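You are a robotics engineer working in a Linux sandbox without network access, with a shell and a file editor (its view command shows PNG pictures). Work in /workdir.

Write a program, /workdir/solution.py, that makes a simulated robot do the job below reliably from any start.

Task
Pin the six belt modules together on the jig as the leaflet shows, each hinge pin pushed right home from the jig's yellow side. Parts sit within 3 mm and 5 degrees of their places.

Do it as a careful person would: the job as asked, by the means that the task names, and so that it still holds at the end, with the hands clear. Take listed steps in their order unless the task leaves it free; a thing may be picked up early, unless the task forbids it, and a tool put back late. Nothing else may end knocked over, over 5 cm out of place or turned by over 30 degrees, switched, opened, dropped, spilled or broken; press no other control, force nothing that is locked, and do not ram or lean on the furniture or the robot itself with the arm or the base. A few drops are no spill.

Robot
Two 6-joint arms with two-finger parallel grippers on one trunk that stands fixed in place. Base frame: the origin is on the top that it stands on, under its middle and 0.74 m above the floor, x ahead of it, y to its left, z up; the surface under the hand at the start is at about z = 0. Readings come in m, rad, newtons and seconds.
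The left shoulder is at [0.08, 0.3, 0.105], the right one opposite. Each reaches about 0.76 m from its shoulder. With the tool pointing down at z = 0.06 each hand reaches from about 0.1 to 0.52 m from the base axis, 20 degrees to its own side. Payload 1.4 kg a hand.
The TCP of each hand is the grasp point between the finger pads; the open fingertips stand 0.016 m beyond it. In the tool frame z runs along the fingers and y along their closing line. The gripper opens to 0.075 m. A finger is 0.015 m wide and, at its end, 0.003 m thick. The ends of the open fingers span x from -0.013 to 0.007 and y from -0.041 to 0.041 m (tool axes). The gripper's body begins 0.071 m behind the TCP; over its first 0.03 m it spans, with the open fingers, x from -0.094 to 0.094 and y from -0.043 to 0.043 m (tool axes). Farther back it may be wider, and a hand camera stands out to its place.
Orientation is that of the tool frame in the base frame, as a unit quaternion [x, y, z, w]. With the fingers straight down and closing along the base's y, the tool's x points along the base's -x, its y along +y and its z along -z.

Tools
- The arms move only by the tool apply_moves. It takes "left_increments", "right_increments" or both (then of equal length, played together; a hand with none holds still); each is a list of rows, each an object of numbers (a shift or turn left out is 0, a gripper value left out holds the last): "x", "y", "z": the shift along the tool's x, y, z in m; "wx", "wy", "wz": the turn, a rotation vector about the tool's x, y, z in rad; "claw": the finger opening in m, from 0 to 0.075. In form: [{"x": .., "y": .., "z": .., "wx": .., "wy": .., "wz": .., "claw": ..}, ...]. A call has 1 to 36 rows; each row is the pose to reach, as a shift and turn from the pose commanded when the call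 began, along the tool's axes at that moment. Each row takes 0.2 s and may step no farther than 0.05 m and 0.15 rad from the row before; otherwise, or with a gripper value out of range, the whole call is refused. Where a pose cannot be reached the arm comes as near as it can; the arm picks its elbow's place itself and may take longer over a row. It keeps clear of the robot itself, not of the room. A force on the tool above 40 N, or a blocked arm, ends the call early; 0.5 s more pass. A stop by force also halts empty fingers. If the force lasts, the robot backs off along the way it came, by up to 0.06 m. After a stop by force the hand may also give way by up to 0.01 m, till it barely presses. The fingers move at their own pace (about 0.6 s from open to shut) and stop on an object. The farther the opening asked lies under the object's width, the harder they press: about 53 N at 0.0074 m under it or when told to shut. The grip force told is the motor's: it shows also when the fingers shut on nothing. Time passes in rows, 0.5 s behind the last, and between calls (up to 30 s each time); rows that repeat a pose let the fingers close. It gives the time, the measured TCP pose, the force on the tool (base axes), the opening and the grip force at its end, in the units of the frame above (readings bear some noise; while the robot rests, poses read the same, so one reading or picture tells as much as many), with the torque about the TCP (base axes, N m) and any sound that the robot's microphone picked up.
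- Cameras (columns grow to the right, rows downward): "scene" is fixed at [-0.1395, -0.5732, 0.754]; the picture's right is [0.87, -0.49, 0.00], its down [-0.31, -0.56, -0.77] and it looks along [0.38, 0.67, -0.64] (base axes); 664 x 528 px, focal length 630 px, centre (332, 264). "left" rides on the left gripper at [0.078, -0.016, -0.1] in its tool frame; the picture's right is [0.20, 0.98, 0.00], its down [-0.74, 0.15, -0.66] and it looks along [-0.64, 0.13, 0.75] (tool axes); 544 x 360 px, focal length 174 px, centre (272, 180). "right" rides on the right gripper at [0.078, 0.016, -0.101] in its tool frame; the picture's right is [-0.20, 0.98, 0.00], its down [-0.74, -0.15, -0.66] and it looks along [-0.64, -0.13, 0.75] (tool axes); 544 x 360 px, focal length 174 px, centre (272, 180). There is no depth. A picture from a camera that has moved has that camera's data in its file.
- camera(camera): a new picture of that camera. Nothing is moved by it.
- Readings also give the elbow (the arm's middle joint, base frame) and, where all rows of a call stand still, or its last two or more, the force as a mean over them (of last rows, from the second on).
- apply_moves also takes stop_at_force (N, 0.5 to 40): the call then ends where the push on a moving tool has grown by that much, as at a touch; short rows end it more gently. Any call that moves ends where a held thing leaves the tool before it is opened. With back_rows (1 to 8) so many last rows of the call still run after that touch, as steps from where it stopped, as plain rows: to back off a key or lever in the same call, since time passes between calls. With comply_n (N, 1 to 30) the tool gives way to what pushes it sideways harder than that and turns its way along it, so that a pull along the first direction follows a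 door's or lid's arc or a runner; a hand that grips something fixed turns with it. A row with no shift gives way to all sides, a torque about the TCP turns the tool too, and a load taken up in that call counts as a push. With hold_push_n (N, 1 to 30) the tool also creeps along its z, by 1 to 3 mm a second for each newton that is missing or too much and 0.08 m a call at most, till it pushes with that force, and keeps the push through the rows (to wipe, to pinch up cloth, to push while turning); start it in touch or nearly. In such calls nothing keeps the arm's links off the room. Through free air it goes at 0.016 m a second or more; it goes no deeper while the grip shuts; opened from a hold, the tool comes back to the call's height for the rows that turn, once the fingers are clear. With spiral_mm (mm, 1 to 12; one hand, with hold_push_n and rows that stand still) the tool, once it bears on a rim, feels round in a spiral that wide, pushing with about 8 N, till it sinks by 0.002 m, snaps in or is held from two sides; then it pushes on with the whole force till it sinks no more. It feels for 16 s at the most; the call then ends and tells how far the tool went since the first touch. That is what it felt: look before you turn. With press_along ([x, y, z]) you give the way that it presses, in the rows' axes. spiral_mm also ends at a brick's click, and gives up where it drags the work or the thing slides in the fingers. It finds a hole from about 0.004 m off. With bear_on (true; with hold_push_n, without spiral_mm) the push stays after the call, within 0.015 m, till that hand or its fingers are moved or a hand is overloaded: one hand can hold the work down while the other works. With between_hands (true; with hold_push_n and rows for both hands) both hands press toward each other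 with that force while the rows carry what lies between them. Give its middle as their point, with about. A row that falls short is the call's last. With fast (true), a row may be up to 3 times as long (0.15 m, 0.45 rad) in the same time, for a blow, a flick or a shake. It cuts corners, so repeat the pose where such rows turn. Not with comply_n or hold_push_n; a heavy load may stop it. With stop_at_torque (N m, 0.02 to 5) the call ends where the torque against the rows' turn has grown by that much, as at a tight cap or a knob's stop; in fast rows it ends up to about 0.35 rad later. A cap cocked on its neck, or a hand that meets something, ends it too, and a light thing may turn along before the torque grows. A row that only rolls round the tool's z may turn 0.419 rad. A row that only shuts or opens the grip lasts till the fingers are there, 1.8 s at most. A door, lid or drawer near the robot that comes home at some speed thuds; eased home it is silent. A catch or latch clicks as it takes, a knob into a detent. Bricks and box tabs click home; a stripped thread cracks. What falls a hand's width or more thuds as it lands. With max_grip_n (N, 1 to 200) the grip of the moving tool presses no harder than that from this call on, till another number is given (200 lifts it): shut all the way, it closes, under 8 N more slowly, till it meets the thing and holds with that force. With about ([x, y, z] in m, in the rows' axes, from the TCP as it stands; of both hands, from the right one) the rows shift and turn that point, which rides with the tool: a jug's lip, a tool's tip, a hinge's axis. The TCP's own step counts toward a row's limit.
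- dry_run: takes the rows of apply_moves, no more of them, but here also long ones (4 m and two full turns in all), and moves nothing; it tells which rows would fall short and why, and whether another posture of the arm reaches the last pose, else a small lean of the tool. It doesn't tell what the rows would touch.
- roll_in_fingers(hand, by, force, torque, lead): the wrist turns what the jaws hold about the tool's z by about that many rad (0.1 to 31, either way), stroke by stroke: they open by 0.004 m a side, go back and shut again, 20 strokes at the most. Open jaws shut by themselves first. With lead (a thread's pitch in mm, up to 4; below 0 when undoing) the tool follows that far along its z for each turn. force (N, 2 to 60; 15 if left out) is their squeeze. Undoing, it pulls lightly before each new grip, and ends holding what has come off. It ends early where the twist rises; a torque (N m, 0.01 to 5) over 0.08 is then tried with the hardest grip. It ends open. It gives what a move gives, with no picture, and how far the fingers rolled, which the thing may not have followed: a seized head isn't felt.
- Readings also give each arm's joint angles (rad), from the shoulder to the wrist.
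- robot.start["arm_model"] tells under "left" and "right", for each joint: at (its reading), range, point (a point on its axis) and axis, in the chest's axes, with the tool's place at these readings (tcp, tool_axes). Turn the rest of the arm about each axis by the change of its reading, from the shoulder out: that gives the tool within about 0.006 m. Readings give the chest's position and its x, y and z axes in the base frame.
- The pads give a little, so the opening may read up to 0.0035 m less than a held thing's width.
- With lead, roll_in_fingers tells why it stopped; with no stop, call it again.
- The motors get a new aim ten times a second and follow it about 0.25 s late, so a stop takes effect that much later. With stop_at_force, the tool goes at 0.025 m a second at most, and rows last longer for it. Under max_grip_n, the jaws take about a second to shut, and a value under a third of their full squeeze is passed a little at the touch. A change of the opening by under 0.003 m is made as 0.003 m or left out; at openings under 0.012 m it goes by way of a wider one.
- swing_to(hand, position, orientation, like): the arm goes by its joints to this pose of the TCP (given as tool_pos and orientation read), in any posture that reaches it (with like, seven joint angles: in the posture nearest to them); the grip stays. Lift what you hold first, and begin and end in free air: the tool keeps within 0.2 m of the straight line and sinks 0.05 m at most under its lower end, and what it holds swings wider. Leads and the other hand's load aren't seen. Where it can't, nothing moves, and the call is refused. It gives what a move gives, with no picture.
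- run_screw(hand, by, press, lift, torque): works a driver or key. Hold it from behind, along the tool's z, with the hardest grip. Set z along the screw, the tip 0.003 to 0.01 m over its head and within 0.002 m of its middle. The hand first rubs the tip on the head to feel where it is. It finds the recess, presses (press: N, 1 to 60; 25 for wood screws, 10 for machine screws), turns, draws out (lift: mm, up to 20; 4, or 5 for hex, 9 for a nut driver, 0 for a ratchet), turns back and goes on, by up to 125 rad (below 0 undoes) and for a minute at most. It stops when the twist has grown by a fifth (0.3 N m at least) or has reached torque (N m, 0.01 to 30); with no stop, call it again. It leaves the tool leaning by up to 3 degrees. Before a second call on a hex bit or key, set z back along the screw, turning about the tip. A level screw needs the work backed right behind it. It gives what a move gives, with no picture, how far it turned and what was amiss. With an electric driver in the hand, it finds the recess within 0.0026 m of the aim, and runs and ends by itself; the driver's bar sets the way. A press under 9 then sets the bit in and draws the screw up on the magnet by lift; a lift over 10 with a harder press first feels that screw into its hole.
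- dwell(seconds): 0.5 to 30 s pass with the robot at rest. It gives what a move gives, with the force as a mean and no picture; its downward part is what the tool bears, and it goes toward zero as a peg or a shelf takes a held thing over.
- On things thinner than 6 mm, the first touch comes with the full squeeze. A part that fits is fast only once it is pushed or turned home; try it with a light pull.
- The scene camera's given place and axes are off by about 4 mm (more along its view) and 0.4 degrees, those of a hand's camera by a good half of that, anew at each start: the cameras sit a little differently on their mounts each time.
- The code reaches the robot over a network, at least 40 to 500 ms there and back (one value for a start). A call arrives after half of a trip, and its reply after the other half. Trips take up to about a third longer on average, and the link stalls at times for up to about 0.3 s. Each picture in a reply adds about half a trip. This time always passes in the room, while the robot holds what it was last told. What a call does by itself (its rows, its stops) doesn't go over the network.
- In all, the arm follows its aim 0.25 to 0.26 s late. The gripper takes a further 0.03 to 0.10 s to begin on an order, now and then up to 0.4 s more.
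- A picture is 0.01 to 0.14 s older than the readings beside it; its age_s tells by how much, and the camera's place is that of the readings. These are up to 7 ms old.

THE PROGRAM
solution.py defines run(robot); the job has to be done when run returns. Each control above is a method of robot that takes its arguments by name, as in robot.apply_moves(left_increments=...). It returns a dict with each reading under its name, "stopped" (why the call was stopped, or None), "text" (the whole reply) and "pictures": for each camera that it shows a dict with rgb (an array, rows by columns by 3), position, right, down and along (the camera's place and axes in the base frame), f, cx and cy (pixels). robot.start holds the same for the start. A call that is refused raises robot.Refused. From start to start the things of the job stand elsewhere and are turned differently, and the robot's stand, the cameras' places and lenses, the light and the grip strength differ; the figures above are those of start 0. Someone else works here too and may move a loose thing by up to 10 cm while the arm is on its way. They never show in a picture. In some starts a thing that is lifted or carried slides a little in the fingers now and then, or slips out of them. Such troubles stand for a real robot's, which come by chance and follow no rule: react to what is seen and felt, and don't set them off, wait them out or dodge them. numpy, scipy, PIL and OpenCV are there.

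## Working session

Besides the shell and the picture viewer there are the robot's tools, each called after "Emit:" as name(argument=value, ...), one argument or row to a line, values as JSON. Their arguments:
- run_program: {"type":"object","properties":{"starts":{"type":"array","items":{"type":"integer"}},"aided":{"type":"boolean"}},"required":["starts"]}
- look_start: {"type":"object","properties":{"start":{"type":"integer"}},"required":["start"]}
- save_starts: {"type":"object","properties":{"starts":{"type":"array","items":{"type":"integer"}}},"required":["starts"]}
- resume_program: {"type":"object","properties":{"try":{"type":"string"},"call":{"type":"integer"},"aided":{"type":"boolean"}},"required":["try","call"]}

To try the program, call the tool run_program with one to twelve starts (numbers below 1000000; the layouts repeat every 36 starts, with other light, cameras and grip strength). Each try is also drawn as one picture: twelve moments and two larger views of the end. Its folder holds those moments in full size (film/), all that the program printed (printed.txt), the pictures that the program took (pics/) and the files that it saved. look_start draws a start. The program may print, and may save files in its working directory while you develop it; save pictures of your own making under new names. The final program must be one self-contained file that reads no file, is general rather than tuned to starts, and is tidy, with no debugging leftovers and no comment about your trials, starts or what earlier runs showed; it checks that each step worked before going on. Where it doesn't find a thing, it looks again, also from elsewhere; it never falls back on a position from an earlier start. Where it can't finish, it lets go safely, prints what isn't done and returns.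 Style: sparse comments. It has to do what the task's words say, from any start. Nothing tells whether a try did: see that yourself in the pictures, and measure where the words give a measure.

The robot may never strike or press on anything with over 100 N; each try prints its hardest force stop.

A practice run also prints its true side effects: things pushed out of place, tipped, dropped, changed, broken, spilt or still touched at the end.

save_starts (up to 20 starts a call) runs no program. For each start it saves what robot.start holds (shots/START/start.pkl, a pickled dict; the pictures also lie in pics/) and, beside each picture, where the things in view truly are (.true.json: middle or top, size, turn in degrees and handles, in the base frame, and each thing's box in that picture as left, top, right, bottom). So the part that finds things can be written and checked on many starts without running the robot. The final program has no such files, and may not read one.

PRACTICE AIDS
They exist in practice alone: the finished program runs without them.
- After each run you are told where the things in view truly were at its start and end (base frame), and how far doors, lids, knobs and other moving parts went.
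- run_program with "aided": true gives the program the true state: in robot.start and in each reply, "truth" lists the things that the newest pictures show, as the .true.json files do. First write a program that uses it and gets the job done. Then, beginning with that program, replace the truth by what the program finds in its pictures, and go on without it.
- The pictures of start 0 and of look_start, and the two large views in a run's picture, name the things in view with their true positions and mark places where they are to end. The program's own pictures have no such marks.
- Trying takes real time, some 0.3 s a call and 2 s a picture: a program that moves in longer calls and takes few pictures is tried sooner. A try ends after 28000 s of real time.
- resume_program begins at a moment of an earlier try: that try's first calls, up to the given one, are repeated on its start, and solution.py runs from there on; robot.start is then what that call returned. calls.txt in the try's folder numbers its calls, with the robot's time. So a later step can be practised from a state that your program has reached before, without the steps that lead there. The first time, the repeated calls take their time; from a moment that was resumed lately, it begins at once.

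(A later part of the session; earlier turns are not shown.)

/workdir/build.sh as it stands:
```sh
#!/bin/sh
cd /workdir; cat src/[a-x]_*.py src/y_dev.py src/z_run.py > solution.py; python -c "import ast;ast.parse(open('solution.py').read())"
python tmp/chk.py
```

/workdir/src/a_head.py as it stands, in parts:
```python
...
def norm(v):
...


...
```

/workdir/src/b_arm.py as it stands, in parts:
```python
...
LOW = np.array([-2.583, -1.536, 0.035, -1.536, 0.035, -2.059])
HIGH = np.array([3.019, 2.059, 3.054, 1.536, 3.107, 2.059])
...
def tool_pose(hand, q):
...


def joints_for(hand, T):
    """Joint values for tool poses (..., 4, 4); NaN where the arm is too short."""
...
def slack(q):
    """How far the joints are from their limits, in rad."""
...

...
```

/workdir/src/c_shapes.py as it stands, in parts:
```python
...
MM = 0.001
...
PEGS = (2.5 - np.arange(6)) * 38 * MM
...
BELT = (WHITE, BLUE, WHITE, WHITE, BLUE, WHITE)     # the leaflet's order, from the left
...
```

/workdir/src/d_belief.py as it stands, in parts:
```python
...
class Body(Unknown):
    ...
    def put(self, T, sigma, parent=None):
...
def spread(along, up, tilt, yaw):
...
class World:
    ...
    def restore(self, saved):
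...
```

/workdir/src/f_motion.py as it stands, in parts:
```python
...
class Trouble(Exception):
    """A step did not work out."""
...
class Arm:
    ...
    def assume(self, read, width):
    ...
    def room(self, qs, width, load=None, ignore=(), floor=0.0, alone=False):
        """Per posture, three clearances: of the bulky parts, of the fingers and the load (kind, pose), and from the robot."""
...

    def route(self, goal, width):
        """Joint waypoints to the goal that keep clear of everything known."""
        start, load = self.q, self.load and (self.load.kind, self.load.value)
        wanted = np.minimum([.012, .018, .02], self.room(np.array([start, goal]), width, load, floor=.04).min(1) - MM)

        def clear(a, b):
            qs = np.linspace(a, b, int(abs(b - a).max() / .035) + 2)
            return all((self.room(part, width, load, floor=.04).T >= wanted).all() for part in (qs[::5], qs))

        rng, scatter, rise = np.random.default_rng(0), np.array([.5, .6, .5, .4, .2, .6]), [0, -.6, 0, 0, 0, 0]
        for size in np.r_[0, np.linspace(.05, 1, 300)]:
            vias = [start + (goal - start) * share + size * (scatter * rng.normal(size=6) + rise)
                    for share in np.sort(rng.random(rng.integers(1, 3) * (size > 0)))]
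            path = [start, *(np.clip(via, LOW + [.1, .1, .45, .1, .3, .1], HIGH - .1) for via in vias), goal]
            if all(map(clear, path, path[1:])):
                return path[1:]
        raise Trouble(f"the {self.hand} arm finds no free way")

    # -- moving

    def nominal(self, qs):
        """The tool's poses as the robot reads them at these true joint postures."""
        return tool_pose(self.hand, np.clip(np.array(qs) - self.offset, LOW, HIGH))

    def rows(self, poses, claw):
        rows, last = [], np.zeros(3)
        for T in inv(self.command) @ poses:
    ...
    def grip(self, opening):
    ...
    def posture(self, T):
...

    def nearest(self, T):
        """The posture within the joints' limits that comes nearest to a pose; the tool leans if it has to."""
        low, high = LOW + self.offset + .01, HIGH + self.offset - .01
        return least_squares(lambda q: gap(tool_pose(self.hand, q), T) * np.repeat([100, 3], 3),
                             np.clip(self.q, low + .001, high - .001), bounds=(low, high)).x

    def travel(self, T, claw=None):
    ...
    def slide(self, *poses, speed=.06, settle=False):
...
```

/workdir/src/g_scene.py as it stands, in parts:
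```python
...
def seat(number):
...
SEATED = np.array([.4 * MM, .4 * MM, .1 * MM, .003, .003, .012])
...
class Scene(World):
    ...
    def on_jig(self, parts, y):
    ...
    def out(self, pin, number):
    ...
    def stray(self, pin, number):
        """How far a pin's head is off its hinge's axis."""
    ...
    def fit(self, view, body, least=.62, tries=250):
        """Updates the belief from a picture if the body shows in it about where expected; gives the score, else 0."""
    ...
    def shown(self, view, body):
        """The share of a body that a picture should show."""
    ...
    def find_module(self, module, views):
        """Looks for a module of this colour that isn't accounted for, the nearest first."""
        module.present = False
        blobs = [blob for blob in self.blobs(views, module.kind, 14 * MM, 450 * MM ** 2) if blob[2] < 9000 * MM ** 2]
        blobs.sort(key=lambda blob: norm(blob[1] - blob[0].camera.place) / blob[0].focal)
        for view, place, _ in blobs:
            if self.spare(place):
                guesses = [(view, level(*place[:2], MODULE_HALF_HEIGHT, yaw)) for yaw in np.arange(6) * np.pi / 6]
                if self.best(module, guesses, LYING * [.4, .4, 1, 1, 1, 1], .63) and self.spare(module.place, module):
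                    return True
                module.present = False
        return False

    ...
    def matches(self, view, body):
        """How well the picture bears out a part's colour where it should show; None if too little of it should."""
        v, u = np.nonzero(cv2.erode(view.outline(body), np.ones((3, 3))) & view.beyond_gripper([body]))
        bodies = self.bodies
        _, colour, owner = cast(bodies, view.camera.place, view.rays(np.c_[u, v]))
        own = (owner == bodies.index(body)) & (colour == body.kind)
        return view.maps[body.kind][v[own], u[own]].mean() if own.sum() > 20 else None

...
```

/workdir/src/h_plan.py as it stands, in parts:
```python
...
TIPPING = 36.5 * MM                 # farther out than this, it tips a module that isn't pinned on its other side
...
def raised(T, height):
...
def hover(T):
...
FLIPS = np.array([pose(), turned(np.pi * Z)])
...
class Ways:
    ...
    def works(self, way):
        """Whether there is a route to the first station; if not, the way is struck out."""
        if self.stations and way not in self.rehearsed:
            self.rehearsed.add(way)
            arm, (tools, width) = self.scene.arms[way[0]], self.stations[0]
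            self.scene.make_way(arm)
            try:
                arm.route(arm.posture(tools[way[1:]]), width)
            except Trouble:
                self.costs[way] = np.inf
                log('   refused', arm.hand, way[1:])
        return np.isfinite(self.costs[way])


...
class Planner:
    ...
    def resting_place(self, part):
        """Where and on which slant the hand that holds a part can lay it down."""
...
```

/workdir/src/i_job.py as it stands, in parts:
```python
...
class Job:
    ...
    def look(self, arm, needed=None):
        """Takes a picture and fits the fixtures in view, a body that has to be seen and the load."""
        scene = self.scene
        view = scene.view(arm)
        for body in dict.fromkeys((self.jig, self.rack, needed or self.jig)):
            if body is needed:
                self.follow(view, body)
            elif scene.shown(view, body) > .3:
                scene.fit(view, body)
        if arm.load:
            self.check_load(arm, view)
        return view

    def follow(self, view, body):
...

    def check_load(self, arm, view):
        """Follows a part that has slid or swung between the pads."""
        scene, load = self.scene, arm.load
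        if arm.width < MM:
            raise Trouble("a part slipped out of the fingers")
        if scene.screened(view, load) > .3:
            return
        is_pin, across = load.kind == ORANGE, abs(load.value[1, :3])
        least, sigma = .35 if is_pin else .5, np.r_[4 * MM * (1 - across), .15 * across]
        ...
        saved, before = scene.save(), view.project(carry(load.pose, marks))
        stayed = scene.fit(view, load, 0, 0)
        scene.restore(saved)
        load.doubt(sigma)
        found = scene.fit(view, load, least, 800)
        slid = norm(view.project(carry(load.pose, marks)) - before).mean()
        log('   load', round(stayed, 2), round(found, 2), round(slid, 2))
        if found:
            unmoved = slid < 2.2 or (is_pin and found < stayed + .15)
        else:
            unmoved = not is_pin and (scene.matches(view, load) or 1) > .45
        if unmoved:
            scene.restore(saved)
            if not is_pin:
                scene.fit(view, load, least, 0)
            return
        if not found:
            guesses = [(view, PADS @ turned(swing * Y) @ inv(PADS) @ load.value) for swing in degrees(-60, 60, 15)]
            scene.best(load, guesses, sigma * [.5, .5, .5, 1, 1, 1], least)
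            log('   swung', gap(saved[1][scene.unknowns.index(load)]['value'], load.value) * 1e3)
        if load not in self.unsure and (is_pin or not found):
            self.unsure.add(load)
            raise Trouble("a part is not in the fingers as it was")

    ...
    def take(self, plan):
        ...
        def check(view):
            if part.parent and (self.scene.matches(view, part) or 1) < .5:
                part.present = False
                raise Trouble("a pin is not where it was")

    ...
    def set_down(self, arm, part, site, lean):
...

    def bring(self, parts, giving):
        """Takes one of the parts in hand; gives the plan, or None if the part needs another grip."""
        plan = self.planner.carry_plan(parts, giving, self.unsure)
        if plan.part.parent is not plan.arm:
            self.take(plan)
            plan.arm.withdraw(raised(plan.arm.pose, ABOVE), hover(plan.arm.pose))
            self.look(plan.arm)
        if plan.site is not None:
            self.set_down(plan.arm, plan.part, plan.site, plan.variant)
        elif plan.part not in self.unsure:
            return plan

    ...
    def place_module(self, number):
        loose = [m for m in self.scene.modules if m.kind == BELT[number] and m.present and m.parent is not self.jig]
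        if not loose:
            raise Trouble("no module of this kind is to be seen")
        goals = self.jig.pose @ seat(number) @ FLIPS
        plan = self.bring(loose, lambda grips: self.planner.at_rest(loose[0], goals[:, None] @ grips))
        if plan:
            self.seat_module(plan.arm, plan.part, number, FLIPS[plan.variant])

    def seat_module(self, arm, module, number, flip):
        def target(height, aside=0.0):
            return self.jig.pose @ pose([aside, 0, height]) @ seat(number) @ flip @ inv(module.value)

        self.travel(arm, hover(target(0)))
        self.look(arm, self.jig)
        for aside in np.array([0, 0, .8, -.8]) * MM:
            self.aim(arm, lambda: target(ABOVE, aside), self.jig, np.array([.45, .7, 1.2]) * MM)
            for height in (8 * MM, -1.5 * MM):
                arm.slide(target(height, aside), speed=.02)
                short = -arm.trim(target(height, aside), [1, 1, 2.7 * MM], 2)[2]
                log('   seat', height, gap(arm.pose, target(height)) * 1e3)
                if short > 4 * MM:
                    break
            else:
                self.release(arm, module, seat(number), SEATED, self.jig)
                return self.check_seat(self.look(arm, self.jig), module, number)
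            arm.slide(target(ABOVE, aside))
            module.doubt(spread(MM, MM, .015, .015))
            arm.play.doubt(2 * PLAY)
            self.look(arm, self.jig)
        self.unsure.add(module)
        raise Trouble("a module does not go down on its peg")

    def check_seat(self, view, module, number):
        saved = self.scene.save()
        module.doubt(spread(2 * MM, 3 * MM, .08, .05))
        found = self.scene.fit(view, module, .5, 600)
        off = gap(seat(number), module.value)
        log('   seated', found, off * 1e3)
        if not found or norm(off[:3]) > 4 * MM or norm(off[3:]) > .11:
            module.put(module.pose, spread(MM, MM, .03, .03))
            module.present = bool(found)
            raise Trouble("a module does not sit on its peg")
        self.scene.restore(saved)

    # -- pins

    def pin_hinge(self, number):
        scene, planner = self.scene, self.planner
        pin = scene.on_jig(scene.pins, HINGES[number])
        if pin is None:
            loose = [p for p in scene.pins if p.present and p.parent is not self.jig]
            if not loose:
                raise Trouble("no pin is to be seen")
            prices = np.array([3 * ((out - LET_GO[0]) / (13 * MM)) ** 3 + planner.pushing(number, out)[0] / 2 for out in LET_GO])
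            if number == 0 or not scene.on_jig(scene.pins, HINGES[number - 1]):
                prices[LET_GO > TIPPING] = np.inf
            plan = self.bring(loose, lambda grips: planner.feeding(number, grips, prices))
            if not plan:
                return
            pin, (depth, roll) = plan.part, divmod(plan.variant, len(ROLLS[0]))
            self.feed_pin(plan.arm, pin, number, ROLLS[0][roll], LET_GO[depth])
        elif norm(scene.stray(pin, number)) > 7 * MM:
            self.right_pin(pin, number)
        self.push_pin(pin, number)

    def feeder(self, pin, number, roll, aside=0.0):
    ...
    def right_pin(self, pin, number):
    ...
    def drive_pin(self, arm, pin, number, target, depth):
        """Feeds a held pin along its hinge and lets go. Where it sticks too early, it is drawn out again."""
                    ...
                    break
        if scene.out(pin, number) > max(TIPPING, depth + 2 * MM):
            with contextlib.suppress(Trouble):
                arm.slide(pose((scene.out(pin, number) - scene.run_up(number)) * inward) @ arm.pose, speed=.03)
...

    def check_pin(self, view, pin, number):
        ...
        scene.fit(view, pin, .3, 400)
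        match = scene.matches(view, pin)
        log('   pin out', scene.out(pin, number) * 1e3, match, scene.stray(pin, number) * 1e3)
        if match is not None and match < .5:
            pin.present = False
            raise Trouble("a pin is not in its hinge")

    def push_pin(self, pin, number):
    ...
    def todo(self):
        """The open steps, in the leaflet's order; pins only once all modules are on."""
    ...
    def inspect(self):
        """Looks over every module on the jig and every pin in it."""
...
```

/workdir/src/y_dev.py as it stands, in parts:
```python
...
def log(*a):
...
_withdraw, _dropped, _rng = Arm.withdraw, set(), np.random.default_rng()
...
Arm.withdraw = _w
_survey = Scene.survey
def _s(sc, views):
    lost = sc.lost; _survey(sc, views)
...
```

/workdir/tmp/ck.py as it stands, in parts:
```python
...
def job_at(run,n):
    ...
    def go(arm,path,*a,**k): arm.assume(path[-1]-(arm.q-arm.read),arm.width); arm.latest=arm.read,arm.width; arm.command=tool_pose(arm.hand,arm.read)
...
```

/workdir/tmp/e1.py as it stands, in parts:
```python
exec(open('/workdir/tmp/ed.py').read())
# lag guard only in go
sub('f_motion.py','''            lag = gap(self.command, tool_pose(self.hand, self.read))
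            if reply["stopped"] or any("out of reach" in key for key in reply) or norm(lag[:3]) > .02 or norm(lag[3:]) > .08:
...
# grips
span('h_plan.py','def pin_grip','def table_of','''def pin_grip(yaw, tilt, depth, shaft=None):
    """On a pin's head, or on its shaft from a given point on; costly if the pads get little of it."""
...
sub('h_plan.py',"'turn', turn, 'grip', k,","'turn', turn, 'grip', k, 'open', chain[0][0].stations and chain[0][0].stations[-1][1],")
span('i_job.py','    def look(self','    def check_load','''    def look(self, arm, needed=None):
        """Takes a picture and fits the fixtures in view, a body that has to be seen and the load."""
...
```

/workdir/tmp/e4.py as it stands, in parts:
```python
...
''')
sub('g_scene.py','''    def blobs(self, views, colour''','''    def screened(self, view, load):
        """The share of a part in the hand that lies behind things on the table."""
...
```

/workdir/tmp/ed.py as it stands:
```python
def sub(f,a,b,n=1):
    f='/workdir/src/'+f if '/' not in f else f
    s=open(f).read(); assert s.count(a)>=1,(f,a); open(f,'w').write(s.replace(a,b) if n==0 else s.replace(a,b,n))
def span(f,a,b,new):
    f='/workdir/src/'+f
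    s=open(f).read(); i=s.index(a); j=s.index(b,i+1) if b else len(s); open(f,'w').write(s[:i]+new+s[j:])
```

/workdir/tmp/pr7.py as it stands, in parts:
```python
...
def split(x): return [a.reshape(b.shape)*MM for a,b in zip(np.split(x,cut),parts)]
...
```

```bash
cd /workdir; grep -n "matches(" src/*.py; python - <<'E'
exec(open('tmp/ed.py').read())
span('f_motion.py','    def route(self, goal, width):','    # -- moving','''    def route(self, goal, width, slopes=(.25, 0)):
        """Joint waypoints to the goal that keep clear of everything known; from a tight end, the room grows by a slope."""
        start, load = self.q, self.load and (self.load.kind, self.load.value)
        ends = np.array([start, goal])
        tight, places = self.room(ends, width, load, floor=.04) - MM, tool_pose(self.hand, ends)[:, :3, 3]

        def roomy(qs, slope):
            away = norm(tool_pose(self.hand, qs)[:, None, :3, 3] - places)
            wanted = np.minimum((tight + slope * away[:, None]).min(2), [.012, .018, .02])
            return (self.room(qs, width, load, floor=.04).T >= wanted).all()

        scatter, rise = np.array([.5, .6, .5, .4, .2, .6]), [0, -.6, 0, 0, 0, 0]
        for slope in slopes:
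            rng = np.random.default_rng(0)
            for size in np.r_[0, np.linspace(.05, 1, 300)][:150 if slope else None]:
                vias = [start + (goal - start) * share + size * (scatter * rng.normal(size=6) + rise)
                        for share in np.sort(rng.random(rng.integers(1, 3) * (size > 0)))]
                path = [start, *(np.clip(via, LOW + [.1, .1, .45, .1, .3, .1], HIGH - .1) for via in vias), goal]
                qs = np.vstack([np.linspace(a, b, int(abs(b - a).max() / .035) + 2) for a, b in zip(path, path[1:])])
                if roomy(qs[::5], slope) and roomy(qs, slope):
                    log('   route', self.hand, slope, round(size, 2))
                    return path[1:]
        raise Trouble(f"the {self.hand} arm finds no free way")

''')
sub('f_motion.py','''    def nearest(self, T):''','''    def reaches(self, T):
        q = joints_for(self.hand, T)
        return slack(q - self.offset) > .05 and self.room(q[None], self.width).min() > .012

    def nearest(self, T):''')
sub('h_plan.py','arm.route(arm.posture(tools[way[1:]]), width)','arm.route(arm.posture(tools[way[1:]]), width, [0])')
sub('g_scene.py','where it should show; None if too little of it should.','where it should show; fully, if too little of it should.')
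sub('g_scene.py','if own.sum() > 20 else None','if own.sum() > 20 else 1.0')
sub('g_scene.py','''        """Looks for a module of this colour that isn't accounted for, the nearest first."""
        module.present = False
''','''        """Looks for a module of this colour that isn't accounted for: on its peg, then on the table, the nearest first."""
        for n, view in itertools.product(range(len(PEGS)), views):
            if module.kind == BELT[n] and module.parent is self.jig and abs(module.value[1, 3] - PEGS[n]) < .015:
                module.put(seat(n), SEATED, self.jig)
                if self.shown(view, module) > .6 and .6 < self.matches(view, module) < 1 and self.fit(view, module, .65, 0):
                    return True
        module.present = False
''')
sub('i_job.py','''            if part.parent and (self.scene.matches(view, part) or 1) < .5:''','''            if part.parent and self.scene.matches(view, part) < .5:''')
sub('i_job.py','''        match = scene.matches(view, pin)
        log('   pin out', scene.out(pin, number) * 1e3, match, scene.stray(pin, number) * 1e3)
        if match is not None and match < .5:
''','''        log('   pin out', scene.out(pin, number) * 1e3, scene.matches(view, pin), scene.stray(pin, number) * 1e3)
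        if scene.matches(view, pin) < .5:
''')
sub('i_job.py','''            unmoved = slid < 2.2 or (is_pin and found < stayed + .15)
        else:
            unmoved = not is_pin and (scene.matches(view, load) or 1) > .45
''','''            unmoved = slid < 2.2 or found < stayed + .15 * is_pin
        else:
            unmoved = not is_pin and scene.matches(view, load) > .45
''')
sub('i_job.py','(is_pin or not found):','(is_pin or not found or slid > 6):')
sub('i_job.py','''        if arm.load:
            self.check_load(arm, view)
        return view
''','''        if needed is self.jig:
            self.check_belt(view)
        if arm.load:
            self.check_load(arm, view)
        return view
''')
sub('i_job.py','''    def check_load(self, arm, view):''','''    def check_belt(self, view):
        scene = self.scene
        for module in scene.modules:
            if module.present and module.parent is self.jig and scene.shown(view, module) > .6 and scene.matches(view, module) < .3:
                module.present = False
                raise Trouble("a module is gone from its peg")

    def check_load(self, arm, view):''')
sub('i_job.py','''    def bring(self, parts, giving):
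        """Takes one of the parts in hand; gives the plan, or None if the part needs another grip."""
''','''    def free_hands(self, but=()):
        for arm in self.arms:
            if arm.load and arm.load not in but:
                self.set_down(arm, arm.load, *self.planner.resting_place(arm.load))

    def bring(self, parts, giving):
        """Takes one of the parts in hand; gives the plan, or None if the part needs another grip."""
        self.free_hands(parts)
''')
sub('i_job.py','''        self.travel(arm, hover(target(0)))
''','''        higher = raised(hover(target(0)), 25 * MM)
        self.travel(arm, higher if arm.reaches(higher) else hover(target(0)))
''')
sub('i_job.py','''        elif norm(scene.stray(pin, number)) > 7 * MM:
            self.right_pin(pin, number)
        self.push_pin(pin, number)
''','''        else:
            self.free_hands()
            if norm(scene.stray(pin, number)) > 7 * MM:
                self.right_pin(pin, number)
        self.push_pin(pin, number)
''')
E
cat src/d_belief.py; sed -n 1,20p src/g_scene.py
```

```text
src/g_scene.py:312:    def matches(self, view, body):
src/i_job.py:80:            unmoved = not is_pin and (scene.matches(view, load) or 1) > .45
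src/i_job.py:126:            if part.parent and (self.scene.matches(view, part) or 1) < .5:
src/i_job.py:329:        match = scene.matches(view, pin)


# ---------------------------------------------------------------- what is believed to be where

class Unknown:
    """Six numbers of the belief."""

    def __init__(self, world, value, sigma):
        self.world, self.value = world, value
        self.slot = slice(len(world.cov), len(world.cov) + 6)
        world.cov = np.pad(world.cov, (0, 6))
        world.unknowns.append(self)
        self.forget(sigma)

    def forget(self, sigma):
        self.fade(0.0, sigma)

    def fade(self, kept, sigma):
        cov = self.world.cov
        cov[self.slot] *= kept
        cov[:, self.slot] *= kept
        self.doubt(np.sqrt(1 - kept ** 2) * np.asarray(sigma))

    def doubt(self, sigma):
        self.world.cov[self.slot, self.slot] += np.diag(np.square(sigma))

    def shift(self, step):
        self.value = self.value + step


class Body(Unknown):
    """A pose on a parent (a body, an arm, or None for the table), uncertain in its own axes."""

    def __init__(self, world, kind, T, sigma, parent=None):
        super().__init__(world, T, sigma)
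        self.kind, self.parent, self.present = kind, parent, kind is not None

    @property
    def shape(self):
        return SHAPES[self.kind]

    @property
    def pose(self):
        return self.value if self.parent is None else self.parent.pose @ self.value

    @property
    def place(self):
        return self.pose[:3, 3]

    def put(self, T, sigma, parent=None):
        self.value, self.parent, self.present = T, parent, True
        self.forget(sigma)

    def rock(self, pivot, sigma):
        """Doubts the turn about a point of its own."""
        A = twist_at(pivot)[:, 3:] * sigma
        self.world.cov[self.slot, self.slot] += A @ A.T

    def shift(self, step):
        self.value = self.value @ pose(step[:3], rot(step[3:]))

    def sway(self):
        """How the body moves, as a twist about the base origin, with each number of the belief."""
        H = np.zeros((6, len(self.world.cov))) if self.parent is None else self.parent.sway()
        H[:, self.slot] += twist_at(self.place) @ np.kron(np.eye(2), self.pose[:3, :3])
        return H


def twist_at(point):
    A = np.eye(6)
    A[:3, 3:] = skew(point)
    return A


def spread(along, up, tilt, yaw):
    return np.array([along, along, up, tilt, tilt, yaw])


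class World:
    def __init__(self):
        self.cov, self.unknowns, self.arms = np.zeros((0, 0)), [], []

    @property
    def bodies(self):
        return [u for u in self.unknowns if isinstance(u, Body) and u.present]

    def shift(self, step):
        for unknown in self.unknowns:
            if step[unknown.slot].any():
                unknown.shift(step[unknown.slot])

    def save(self):
        return self.cov.copy(), [dict(vars(u)) for u in self.unknowns]

    def restore(self, saved):
        self.cov = saved[0].copy()
        for unknown, state in zip(self.unknowns, saved[1]):
            vars(unknown).update(state)


def cast(bodies, origin, rays):
    """For unit rays: the distance to what is hit first, its colour and its number in bodies (-1: none)."""
    with np.errstate(divide="ignore"):
        depth = np.where(rays[:, 2] < 0, (-MM - origin[2]) / rays[:, 2], 9.0)
    colour, owner = np.where(rays[:, 2] < 0, TABLE, OTHER), np.full(len(rays), -1)
    for number, body in enumerate(bodies):
        T = inv(body.pose)
        start, local = carry(T, origin), rays @ T[:3, :3].T
        for solid in body.shape.solids:
            toward = solid.centre - start
            near = np.flatnonzero((local @ toward) ** 2 > toward @ toward - solid.radius ** 2)
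            if len(near):
                entry = solid.entry(start, local[near])
                first = entry < depth[near]
                depth[near[first]], colour[near[first]], owner[near[first]] = entry[first], solid.colour, number
    return depth, colour, owner


# ---------------------------------------------------------------- finding things

def level(x, y, z, yaw=0.0):
    return pose([x, y, z], rot(yaw * Z))


def lookout(heading, reach=0.0):
    return np.array([heading, -.35 + reach, 1.87 - 1.6 * reach, 1.42, np.pi / 2, 0])


def seat(number):
    return pose([0, PEGS[number], BELT_HEIGHT])


def head_of(T):
    return carry(T, HEAD_MIDDLE * X)
```

```bash
cd /workdir; python - <<'E'
exec(open('tmp/ed.py').read())
span('g_scene.py','        for n, view in itertools.product(range(len(PEGS)), views):','        module.present = False\n        blobs =','''        if module.parent is self.jig and not self.on_jig(self.modules, module.value[1, 3]):
            module.present = True
            if any(self.shown(view, module) > .6 < self.matches(view, module) and self.fit(view, module, .65, 0) for view in views):
                return
''')
sub('g_scene.py','''                    return True
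                module.present = False
        return False
''','''                    return
                module.present = False
''')
span('i_job.py','        if not found or norm(off[:3]) > 4 * MM','    # -- pins','''        if norm(off[:3]) > 4 * MM or norm(off[3:]) > .11:
            module.put(module.pose, spread(MM, MM, .03, .03))
            raise Trouble("a module does not sit on its peg")
        self.scene.restore(saved)
        if not found:
            module.present = False
            raise Trouble("a module is gone from its peg")

''')
sub('i_job.py','''            self.seat_module(plan.arm, plan.part, number, FLIPS[plan.variant])
''','''            self.seat_module(plan.arm, plan.part, number, FLIPS[plan.variant])
            if all(module.parent is self.jig for module in self.scene.modules):
                self.inspect()
''')
sub('i_job.py','''        if scene.out(pin, number) > max(TIPPING, depth + 2 * MM):
''','''        if scene.out(pin, number) > max(TIPPING, depth + 2 * MM) or not all(module.present for module in scene.modules):
''')
E
./build.sh; grep -n "find_module" src/*.py; sed -n '/def check_seat/,/# -- pins/p' src/i_job.py
cat > tmp/s7.py <<'E'
# routes: new against old, on the travels of a few checkpoints
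exec(open('/workdir/tmp/ck.py').read())
_route=Arm.route
def route(arm,goal,width,slopes=(.25,0)):
    t=time.time(); r=_route(arm,goal,width,slopes)
    if len(slopes)>1: print('      dt %.1f'%(time.time()-t))
    return r
Arm.route=route
def log(*a):
    if a[0].strip() in('route','PLAN'): print(*a[:5],end=' ')
for run in sys.argv[1:]:
  for line in open(f'/workdir/runs/{run}/log.txt'):
    if not line.startswith('CHECKPOINT') or 'checked' in line: continue
    job=job_at(run,line.split()[-1]); print('\n',line.strip())
    name,step,number=[s for s in job.todo() if s[1]][0]
    job.look=lambda *a: None; job.aim=lambda arm,target,*a: arm.slide(target()); job.scene.matches=lambda *a:1; job.scene.fit=lambda *a:1
    Arm.inch=lambda arm,T: arm.go([arm.posture(T)]); Arm.press=lambda *a:None
    def grip(arm,w): arm.assume(arm.read,w or (.054 if name[0]=='m' else .0105))
    Arm.grip=grip; job.check_seat=job.check_pin=job.inspect=lambda *a:None
    _c=Job.close_on
    def close_on(part,arm,plan): 
        Arm.grip=lambda arm,w: arm.assume(arm.read,w or plan.width-MM); _c(job,part,arm,plan); Arm.grip=lambda arm,w: arm.assume(arm.read,w)
    job.close_on=close_on
    try: step(number)
    except Trouble as w: print('T',w)
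E
timeout 500 python tmp/s7.py 043_start532 2>&1 | sed 's/   route/r/g' | cut -c1-200
```

```text
src/g_scene.py:233:    def find_module(self, module, views):
src/g_scene.py:331:        for parts, find in ((self.modules, self.find_module), (self.pins, self.find_pin)):
    def check_seat(self, view, module, number):
        saved = self.scene.save()
        module.doubt(spread(2 * MM, 3 * MM, .08, .05))
        found = self.scene.fit(view, module, .5, 600)
        off = gap(seat(number), module.value)
        log('   seated', found, off * 1e3)
        if norm(off[:3]) > 4 * MM or norm(off[3:]) > .11:
            module.put(module.pose, spread(MM, MM, .03, .03))
            raise Trouble("a module does not sit on its peg")
        self.scene.restore(saved)
        if not found:
            module.present = False
            raise Trouble("a module is gone from its peg")

    # -- pins

 CHECKPOINT module 1 is not on the jig 18
r left 0.25 0.0       dt 0.0
r right 0 0.07 r right 0 0.0 PLAN 1 [275.9 -34.9   8. ] right 0.0 r right 0.25 0.07       dt 0.1
r right 0.25 0.0       dt 0.0

 CHECKPOINT module 2 is not on the jig 38
r right 0 0.0 r right 0 0.0 PLAN 2 [271.3  49.8   8. ] right 0.02 r right 0.25 0.0       dt 0.0
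r right 0.25 0.0       dt 0.0

 CHECKPOINT module 3 is not on the jig 59
r right 0.25 0.1       dt 0.2
r left 0 0.0 r left 0 0.0 PLAN 1 [395.6 194.7   8. ] left 0.46 r left 0.25 0.0       dt 0.0
r left 0.25 0.0       dt 0.0

 CHECKPOINT module 4 is not on the jig 84
r left 0.25 0.0       dt 0.0
r right 0 0.24 r right 0 0.0 PLAN 1 [104.8 -29.9   8. ] right 1.47 r right 0.25 0.24       dt 0.6
r right 0.25 0.05       dt 0.0

 CHECKPOINT module 5 is not on the jig 103
r right 0 0.0 r right 0 0.0 PLAN 2 [184.7 164.    8. ] right 1.08 r right 0.25 0.0       dt 0.0
r right 0.25 0.0       dt 0.0

 CHECKPOINT module 6 is not on the jig 123
r right 0 0.07 r right 0 0.11 PLAN 1 [  65.8 -151.     8. ] right 4.58 r right 0.25 0.07       dt 0.1
r right 0.25 0.21       dt 0.4

 CHECKPOINT pin 5 is not home 140
r right 0.25 0.0       dt 0.0
r left 0 0.07 r left 0 0.07 r left 0 0.07 r left 0 0.07 r left 0 0.07 r right 0 0.0 r right 0 0.24 r left 0 0.0 r left 0 0.07 PLAN 4 [ 222.8 -534.8   20.7] right 12.22 r right 0.25 0.0       dt 0.0
r right 0.25 0.33       dt 0.7

 CHECKPOINT pin 5 is not home 161
r right 0.25 0.37       dt 0.9
r left 0 0.07 r left 0 0.07 r left 0 0.07 r left 0 0.07 r left 0 0.07 r left 0 0.0 r left 0 0.07 PLAN 4 [249.9  39.8   4.5] left 11.23 r left 0.25 0.0       dt 0.0
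r left 0.25 0.07       dt 0.1
r left 0 0.07 r left 0.25 0.07       dt 0.1

 CHECKPOINT pin 4 is not home 224
r left 0 0.0 r left 0 0.0 r left 0 0.0 r left 0 0.0 r left 0 0.0 r left 0.25 0.07       dt 0.1
r right 0 0.0 r right 0 0.05 r right 0 0.0 r right 0 0.24 r left 0 0.0 r left 0 0.0 PLAN 4 [ 223.9 -575.8   20.4] right 5.64 r right 0.25 0.0       dt 0.0
r right 0.25 0.38       dt 0.8

 CHECKPOINT pin 4 is not home 243
r right 0.25 0.37       dt 0.9
r left 0 0.05 r left 0 0.0 r left 0 0.0 r left 0 0.0 r left 0 0.0 r left 0 0.0 r left 0 0.0 PLAN 4 [250.   39.9   4.5] left 5.05 r left 0.25 0.0       dt 0.0
r left 0.25 0.07       dt 0.1
r left 0 0.0 r left 0.25 0.0       dt 0.0

 CHECKPOINT pin 3 is not home 296
r left 0 0.0 r left 0 0.0 r left 0 0.0 r left 0 0.0 r left 0 0.0 r left 0.25 0.0       dt 0.0
r right 0 0.0 r right 0 0.0 PLAN 4 [ 223.6 -489.1   20.6] right 4.68 r right 0.25 0.0       dt 0.0
r right 0.25 0.25       dt 0.5
r right 0.25 0.0       dt 0.0
r left 0 0.05 r left 0.25 0.05       dt 0.0

 CHECKPOINT pin 2 is not home 346
r left 0 0.0 r left 0 0.0 r left 0 0.0 r left 0 0.0 r left 0 0.0 r left 0.25 0.05       dt 0.1
r right 0 0.0 r right 0 0.15 PLAN 4 [ 223.3 -447.4   20.6] right 1.38 r right 0.25 0.0       dt 0.0
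r right 0.25 0.25       dt 0.7
r right 0 0.0 r right 0.25 0.0       dt 0.0

 CHECKPOINT pin 1 is not home 394
r right 0 0.0 r right 0 0.0 r right 0 0.0 r right 0 0.0 r right 0 0.0 r right 0 0.23 r right 0 0.0 PLAN 4 [ 223.  -403.5   20.5] right 0.7 r right 0 0.23       dt 2.3
r right 0.25 0.25       dt 0.6
r right 0 0.0 r right 0.25 0.0       dt 0.0
```

```bash
cd /workdir; for f in runs/03[78]*/log.txt runs/04[23]*/log.txt; do grep -B1 "^   load" $f | grep -A1 "\] [12] " | grep load | awk -v f=$f '$4>2.2{print substr(f,6,13),$2,$3,$4}'; done | column -c 200 | head -50; python - <<'E'
exec(open('tmp/ed.py').read())
sub('y_dev.py','''_survey = Scene.survey
''','''STEAL = .3
_seat = Job.seat_module
def _sm(job, arm, module, number, flip):
    if STEAL and not job.__dict__.get('stolen') and _rng.random() < STEAL + .1 * number:
        job.stolen = True
        job.set_down(arm, module, *job.planner.resting_place(module))
        module.put(seat(number), SEATED, job.jig); log('STOLEN', number); print('stolen', number)
        return
    _seat(job, arm, module, number, flip)
Job.seat_module = _sm
_survey = Scene.survey
''')
E
./build.sh
```

```text
bash: column: command not found
```

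```bash
cd /workdir; for f in runs/03[78]*/log.txt runs/04[23]*/log.txt; do grep -B1 "^   load" $f | grep -A1 "\] [12] " | grep load | awk -v f=$f '$4>2.2{print substr(f,6,12),$2,$3,$4}'; done | paste - - - - | head -40
```

```text
037_start341 0.71 0.73 2.28	042_start415 0.78 0.59 2.51	042_start418 0.43 0.83 5.1	042_start424 0.49 0.84 4.29
042_start460 0.44 0.52 5.02	043_start496 0.19 0.61 15.25	043_start496 0.38 0.58 6.94	043_start496 0.62 0.56 2.41
043_start496 0.47 0.58 2.4	043_start504 0.46 0.92 6.08		
```

Emit:
run_program(
  starts=[496,505,506,509,510,513,514,526],
  aided=true,
)

```text
start 496: the program ran to its end; ended at 1086 s after 488 calls; force stops 0; side effects: none; picture: runs/044_start496/film.png
truly, at the start (base frame, m): belt module middle [0.061, -0.151, 0.008], turned 49.0 degrees; belt module middle [0.274, -0.035, 0.008], turned 73.0 degrees; belt module middle [0.099, -0.027, 0.008], turned 48.0 degrees; flight module middle [0.183, 0.163, 0.022], turned 99.0 degrees; belt module middle [0.402, 0.192, 0.008], turned -171.0 degrees; hinge pin middle [0.217, -0.403, 0.021], turned -90.0 degrees; hinge pin middle [0.217, -0.448, 0.021], turned -90.0 degrees; hinge pin middle [0.217, -0.489, 0.021], turned -90.0 degrees; hinge pin middle [0.217, -0.534, 0.021], turned -90.0 degrees; hinge pin middle [0.217, -0.575, 0.021], turned -90.0 degrees; leaflet middle [0.414, -0.31, 0.133], turned -101.0 degrees
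truly, at the end (base frame, m): belt module middle [0.205, -0.295, 0.044], turned 90.0 degrees; flight module middle [0.205, -0.143, 0.058], turned 90.0 degrees; belt module middle [0.205, -0.105, 0.044], turned 92.0 degrees; belt module middle [0.205, -0.219, 0.044], turned -90.0 degrees; flight module middle [0.205, -0.257, 0.058], turned 90.0 degrees; belt module middle [0.205, -0.181, 0.044], turned 90.0 degrees; hinge pin middle [0.2, -0.124, 0.044], turned -89.0 degrees; hinge pin middle [0.2, -0.162, 0.044], turned -90.0 degrees; hinge pin middle [0.2, -0.2, 0.044], turned -90.0 degrees; hinge pin middle [0.199, -0.276, 0.044], turned -90.0 degrees; hinge pin middle [0.2, -0.238, 0.044], turned -90.0 degrees
stolen 5
Setback while module 6 is not on the jig: a module is gone from its peg.
The belt is pinned.
troubles 1 odd 0 calls 489

start 505: the program ran to its end; ended at 876 s after 433 calls; force stops 0; side effects: none; picture: runs/044_start505/film.png
truly, at the start (base frame, m): belt module middle [0.116, 0.112, 0.008], turned -112.0 degrees; flight module middle [0.525, 0.203, 0.022], turned 113.0 degrees; belt module middle [0.419, 0.126, 0.008], turned -92.0 degrees; belt module middle [0.319, 0.247, 0.008], turned -65.0 degrees; flight module middle [0.232, 0.43, 0.022], turned -1.0 degrees; belt module middle [0.359, 0.425, 0.008], turned -37.0 degrees; hinge pin middle [0.267, -0.253, 0.021], turned -90.0 degrees; hinge pin middle [0.267, -0.298, 0.021], turned -90.0 degrees; hinge pin middle [0.267, -0.339, 0.021], turned -90.0 degrees; hinge pin middle [0.267, -0.384, 0.021], turned -90.0 degrees; hinge pin middle [0.267, -0.425, 0.021], turned -90.0 degrees; leaflet middle [0.512, -0.169, 0.133], turned -75.0 degrees
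truly, at the end (base frame, m): belt module middle [0.255, -0.145, 0.044], turned -89.0 degrees; flight module middle [0.255, -0.107, 0.058], turned 90.0 degrees; belt module middle [0.255, -0.069, 0.044], turned -90.0 degrees; belt module middle [0.255, 0.045, 0.044], turned -89.0 degrees; flight module middle [0.255, 0.007, 0.058], turned -88.0 degrees; belt module middle [0.255, -0.031, 0.044], turned -90.0 degrees; hinge pin middle [0.25, -0.088, 0.044], turned -90.0 degrees; hinge pin middle [0.25, -0.012, 0.044], turned -89.0 degrees; hinge pin middle [0.25, 0.026, 0.044], turned -88.0 degrees; hinge pin middle [0.25, -0.05, 0.044], turned -90.0 degrees; hinge pin middle [0.25, -0.126, 0.044], turned -90.0 degrees
The belt is pinned.
troubles 0 odd 0 calls 434

start 506: the program ran to its end; ended at 899 s after 483 calls; force stops 0; side effects: none; picture: runs/044_start506/film.png
truly, at the start (base frame, m): belt module middle [0.157, 0.082, 0.008], turned -170.0 degrees; flight module middle [0.298, 0.348, 0.022], turned -14.0 degrees; belt module middle [0.337, 0.239, 0.008], turned 81.0 degrees; belt module middle [0.213, 0.291, 0.008], turned 68.0 degrees; flight module middle [0.17, 0.472, 0.022], turned 45.0 degrees; belt module middle [0.45, 0.331, 0.008], turned 30.0 degrees; hinge pin middle [0.267, -0.153, 0.021], turned -90.0 degrees; hinge pin middle [0.267, -0.198, 0.021], turned -90.0 degrees; hinge pin middle [0.267, -0.239, 0.021], turned -90.0 degrees; hinge pin middle [0.267, -0.284, 0.021], turned -90.0 degrees; hinge pin middle [0.267, -0.325, 0.021], turned -90.0 degrees; leaflet middle [0.521, 0.009, 0.133], turned -91.0 degrees
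truly, at the end (base frame, m): belt module middle [0.255, 0.145, 0.044], turned -89.0 degrees; flight module middle [0.255, 0.107, 0.058], turned -89.0 degrees; belt module middle [0.255, 0.069, 0.044], turned -89.0 degrees; belt module middle [0.255, -0.045, 0.044], turned -90.0 degrees; flight module middle [0.255, -0.007, 0.058], turned -88.0 degrees; belt module middle [0.255, 0.031, 0.044], turned -88.0 degrees; hinge pin middle [0.25, 0.126, 0.044], turned -89.0 degrees; hinge pin middle [0.25, 0.088, 0.044], turned -89.0 degrees; hinge pin middle [0.249, 0.05, 0.044], turned -89.0 degrees; hinge pin middle [0.25, 0.012, 0.044], turned -88.0 degrees; hinge pin middle [0.25, -0.026, 0.044], turned -89.0 degrees
stolen 2
Setback while module 6 is not on the jig: a module is gone from its peg.
Setback while module 3 is not on the jig: a module does not sit on its peg.
Setback while module 3 is not on the jig: a part is not in the fingers as it was.
The belt is pinned.
troubles 3 odd 0 calls 484

start 509: the program ran to its end; ended at 1103 s after 480 calls; force stops 0; side effects: none; picture: runs/044_start509/film.png
truly, at the start (base frame, m): belt module middle [0.157, -0.003, 0.008], turned -57.0 degrees; flight module middle [0.363, 0.103, 0.022], turned 163.0 degrees; belt module middle [0.351, 0.009, 0.008], turned -85.0 degrees; belt module middle [0.268, 0.119, 0.008], turned -71.0 degrees; flight module middle [0.096, 0.097, 0.022], turned 31.0 degrees; belt module middle [0.33, 0.24, 0.008], turned 123.0 degrees; hinge pin middle [0.267, -0.353, 0.021], turned -90.0 degrees; hinge pin middle [0.267, -0.398, 0.021], turned -90.0 degrees; hinge pin middle [0.267, -0.439, 0.021], turned -90.0 degrees; hinge pin middle [0.267, -0.484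, 0.021], turned -90.0 degrees; hinge pin middle [0.267, -0.525, 0.021], turned -90.0 degrees
truly, at the end (base frame, m): belt module middle [0.255, -0.169, 0.044], turned -89.0 degrees; flight module middle [0.255, -0.093, 0.058], turned 90.0 degrees; belt module middle [0.255, -0.055, 0.044], turned -88.0 degrees; belt module middle [0.255, -0.131, 0.044], turned -90.0 degrees; flight module middle [0.255, -0.207, 0.058], turned 90.0 degrees; belt module middle [0.255, -0.245, 0.044], turned -90.0 degrees; hinge pin middle [0.25, -0.074, 0.044], turned -89.0 degrees; hinge pin middle [0.25, -0.112, 0.044], turned -90.0 degrees; hinge pin middle [0.25, -0.226, 0.044], turned -90.0 degrees; hinge pin middle [0.25, -0.188, 0.044], turned -89.0 degrees
Setback while module 1 is not on the jig: something is not where it was.
stolen 0
Setback while module 2 is not on the jig: a module is gone from its peg.
The belt is pinned.
troubles 2 odd 0 calls 481

start 510: the program ran to its end; ended at 1181 s after 477 calls; force stops 0; side effects: none; picture: runs/044_start510/film.png
truly, at the start (base frame, m): belt module middle [0.227, 0.017, 0.008], turned 54.0 degrees; flight module middle [0.331, 0.104, 0.022], turned 158.0 degrees; belt module middle [0.379, -0.014, 0.008], turned -84.0 degrees; belt module middle [0.12, 0.142, 0.008], turned -174.0 degrees; flight module middle [0.33, 0.248, 0.022], turned 170.0 degrees; belt module middle [0.471, 0.193, 0.008], turned -107.0 degrees; hinge pin middle [0.267, -0.403, 0.021], turned -90.0 degrees; hinge pin middle [0.267, -0.448, 0.021], turned -90.0 degrees; hinge pin middle [0.267, -0.489, 0.021], turned -90.0 degrees; hinge pin middle [0.267, -0.534, 0.021], turned -90.0 degrees; hinge pin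 middle [0.267, -0.575, 0.021], turned -90.0 degrees; leaflet middle [0.495, -0.312, 0.133], turned -91.0 degrees
truly, at the end (base frame, m): belt module middle [0.255, -0.105, 0.044], turned -88.0 degrees; flight module middle [0.255, -0.257, 0.058], turned -90.0 degrees; belt module middle [0.255, -0.181, 0.044], turned -90.0 degrees; belt module middle [0.255, -0.295, 0.044], turned 90.0 degrees; flight module middle [0.255, -0.143, 0.058], turned -89.0 degrees; belt module middle [0.255, -0.219, 0.044], turned 90.0 degrees; hinge pin middle [0.25, -0.162, 0.044], turned -89.0 degrees; hinge pin middle [0.25, -0.276, 0.044], turned -90.0 degrees; hinge pin middle [0.25, -0.238, 0.044], turned -90.0 degrees; hinge pin middle [0.25, -0.124, 0.044], turned -88.0 degrees; hinge pin middle [0.25, -0.2, 0.044], turned -90.0 degrees
stolen 0
Setback while module 2 is not on the jig: a module is gone from its peg.
Setback while module 5 is not on the jig: something is not where it was.
Setback while pin 3 is not home: a part is not in the fingers as it was.
The belt is pinned.
troubles 3 odd 0 calls 478

start 513: the program ran to its end; ended at 1032 s after 452 calls; force stops 0; side effects: none; picture: runs/044_start513/film.png
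truly, at the start (base frame, m): belt module middle [0.144, 0.409, 0.008], turned -43.0 degrees; flight module middle [0.294, 0.498, 0.022], turned -90.0 degrees; belt module middle [0.357, 0.336, 0.008], turned 82.0 degrees; belt module middle [0.121, 0.557, 0.008], turned -126.0 degrees; flight module middle [0.185, 0.658, 0.022], turned -136.0 degrees; belt module middle [0.355, 0.592, 0.008], turned -96.0 degrees; hinge pin middle [0.267, 0.047, 0.021], turned -90.0 degrees; hinge pin middle [0.267, 0.002, 0.021], turned -90.0 degrees; hinge pin middle [0.267, -0.039, 0.021], turned -90.0 degrees; hinge pin middle [0.267, -0.084, 0.021], turned -90.0 degrees; hinge pin middle [0.267, -0.125, 0.021], turned -90.0 degrees
truly, at the end (base frame, m): belt module middle [0.255, 0.155, 0.044], turned -90.0 degrees; flight module middle [0.255, 0.307, 0.058], turned 91.0 degrees; belt module middle [0.255, 0.345, 0.044], turned 92.0 degrees; belt module middle [0.255, 0.269, 0.044], turned 91.0 degrees; flight module middle [0.255, 0.193, 0.058], turned 92.0 degrees; belt module middle [0.255, 0.231, 0.044], turned 91.0 degrees; hinge pin middle [0.249, 0.288, 0.044], turned -89.0 degrees; hinge pin middle [0.25, 0.326, 0.044], turned -89.0 degrees; hinge pin middle [0.25, 0.25, 0.044], turned -89.0 degrees; hinge pin middle [0.25, 0.212, 0.044], turned -88.0 degrees; hinge pin middle [0.25, 0.174, 0.044], turned -89.0 degrees
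stolen 0
Setback while module 6 is not on the jig: a module is gone from its peg.
The belt is pinned.
troubles 1 odd 0 calls 453

start 514: the program ran to its end; ended at 1026 s after 501 calls; force stops 0; side effects: none; picture: runs/044_start514/film.png
truly, at the start (base frame, m): belt module middle [0.163, 0.14, 0.008], turned -76.0 degrees; flight module middle [0.381, 0.394, 0.022], turned -94.0 degrees; belt module middle [0.226, 0.313, 0.008], turned -104.0 degrees; belt module middle [0.223, 0.396, 0.008], turned 79.0 degrees; flight module middle [0.092, 0.494, 0.022], turned 160.0 degrees; belt module middle [0.476, 0.381, 0.008], turned -142.0 degrees; hinge pin middle [0.267, -0.153, 0.021], turned -90.0 degrees; hinge pin middle [0.267, -0.198, 0.021], turned -90.0 degrees; hinge pin middle [0.267, -0.239, 0.021], turned -90.0 degrees; hinge pin middle [0.267, -0.284, 0.021], turned -90.0 degrees; hinge pin middle [0.267, -0.325, 0.021], turned -90.0 degrees; leaflet middle [0.53, 0.001, 0.133], turned -95.0 degrees
truly, at the end (base frame, m): belt module middle [0.255, -0.045, 0.044], turned 89.0 degrees; flight module middle [0.255, 0.107, 0.058], turned 91.0 degrees; belt module middle [0.255, 0.069, 0.044], turned 91.0 degrees; belt module middle [0.255, 0.145, 0.044], turned -89.0 degrees; flight module middle [0.255, -0.007, 0.058], turned -90.0 degrees; belt module middle [0.255, 0.031, 0.044], turned 92.0 degrees; hinge pin middle [0.25, 0.126, 0.044], turned -89.0 degrees; hinge pin middle [0.25, 0.088, 0.044], turned -89.0 degrees; hinge pin middle [0.25, 0.05, 0.044], turned -88.0 degrees; hinge pin middle [0.249, -0.026, 0.044], turned -90.0 degrees; hinge pin middle [0.25, 0.012, 0.044], turned -89.0 degrees
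stolen 1
Setback while module 3 is not on the jig: a module is gone from its peg.
Setback while module 6 is not on the jig: something is not where it was.
Setback while pin 4 is not home: a part is not in the fingers as it was.
The belt is pinned.
troubles 3 odd 0 calls 502

start 526: the program ran to its end; ended at 893 s after 434 calls; force stops 0; side effects: none; picture: runs/044_start526/film.png
truly, at the start (base frame, m): belt module middle [0.186, 0.456, 0.008], turned 155.0 degrees; flight module middle [0.445, 0.523, 0.022], turned -137.0 degrees; belt module middle [0.299, 0.476, 0.008], turned 78.0 degrees; belt module middle [0.251, 0.586, 0.008], turned -23.0 degrees; flight module middle [0.085, 0.747, 0.022], turned -170.0 degrees; belt module middle [0.251, 0.701, 0.008], turned 134.0 degrees; hinge pin middle [0.267, 0.047, 0.021], turned -90.0 degrees; hinge pin middle [0.267, 0.002, 0.021], turned -90.0 degrees; hinge pin middle [0.267, -0.039, 0.021], turned -90.0 degrees; hinge pin middle [0.267, -0.084, 0.021], turned -90.0 degrees; hinge pin middle [0.267, -0.125, 0.021], turned -90.0 degrees
truly, at the end (base frame, m): belt module middle [0.255, 0.269, 0.044], turned 91.0 degrees; flight module middle [0.255, 0.193, 0.058], turned 92.0 degrees; belt module middle [0.255, 0.231, 0.044], turned -89.0 degrees; belt module middle [0.255, 0.345, 0.044], turned -88.0 degrees; flight module middle [0.255, 0.307, 0.058], turned -89.0 degrees; belt module middle [0.255, 0.155, 0.044], turned 91.0 degrees; hinge pin middle [0.249, 0.288, 0.044], turned -89.0 degrees; hinge pin middle [0.25, 0.326, 0.044], turned -89.0 degrees; hinge pin middle [0.25, 0.25, 0.044], turned -89.0 degrees; hinge pin middle [0.25, 0.212, 0.044], turned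 -88.0 degrees; hinge pin middle [0.25, 0.174, 0.044], turned -88.0 degrees
stolen 1
Setback while module 3 is not on the jig: a module is gone from its peg.
The belt is pinned.
troubles 1 odd 0 calls 435
```

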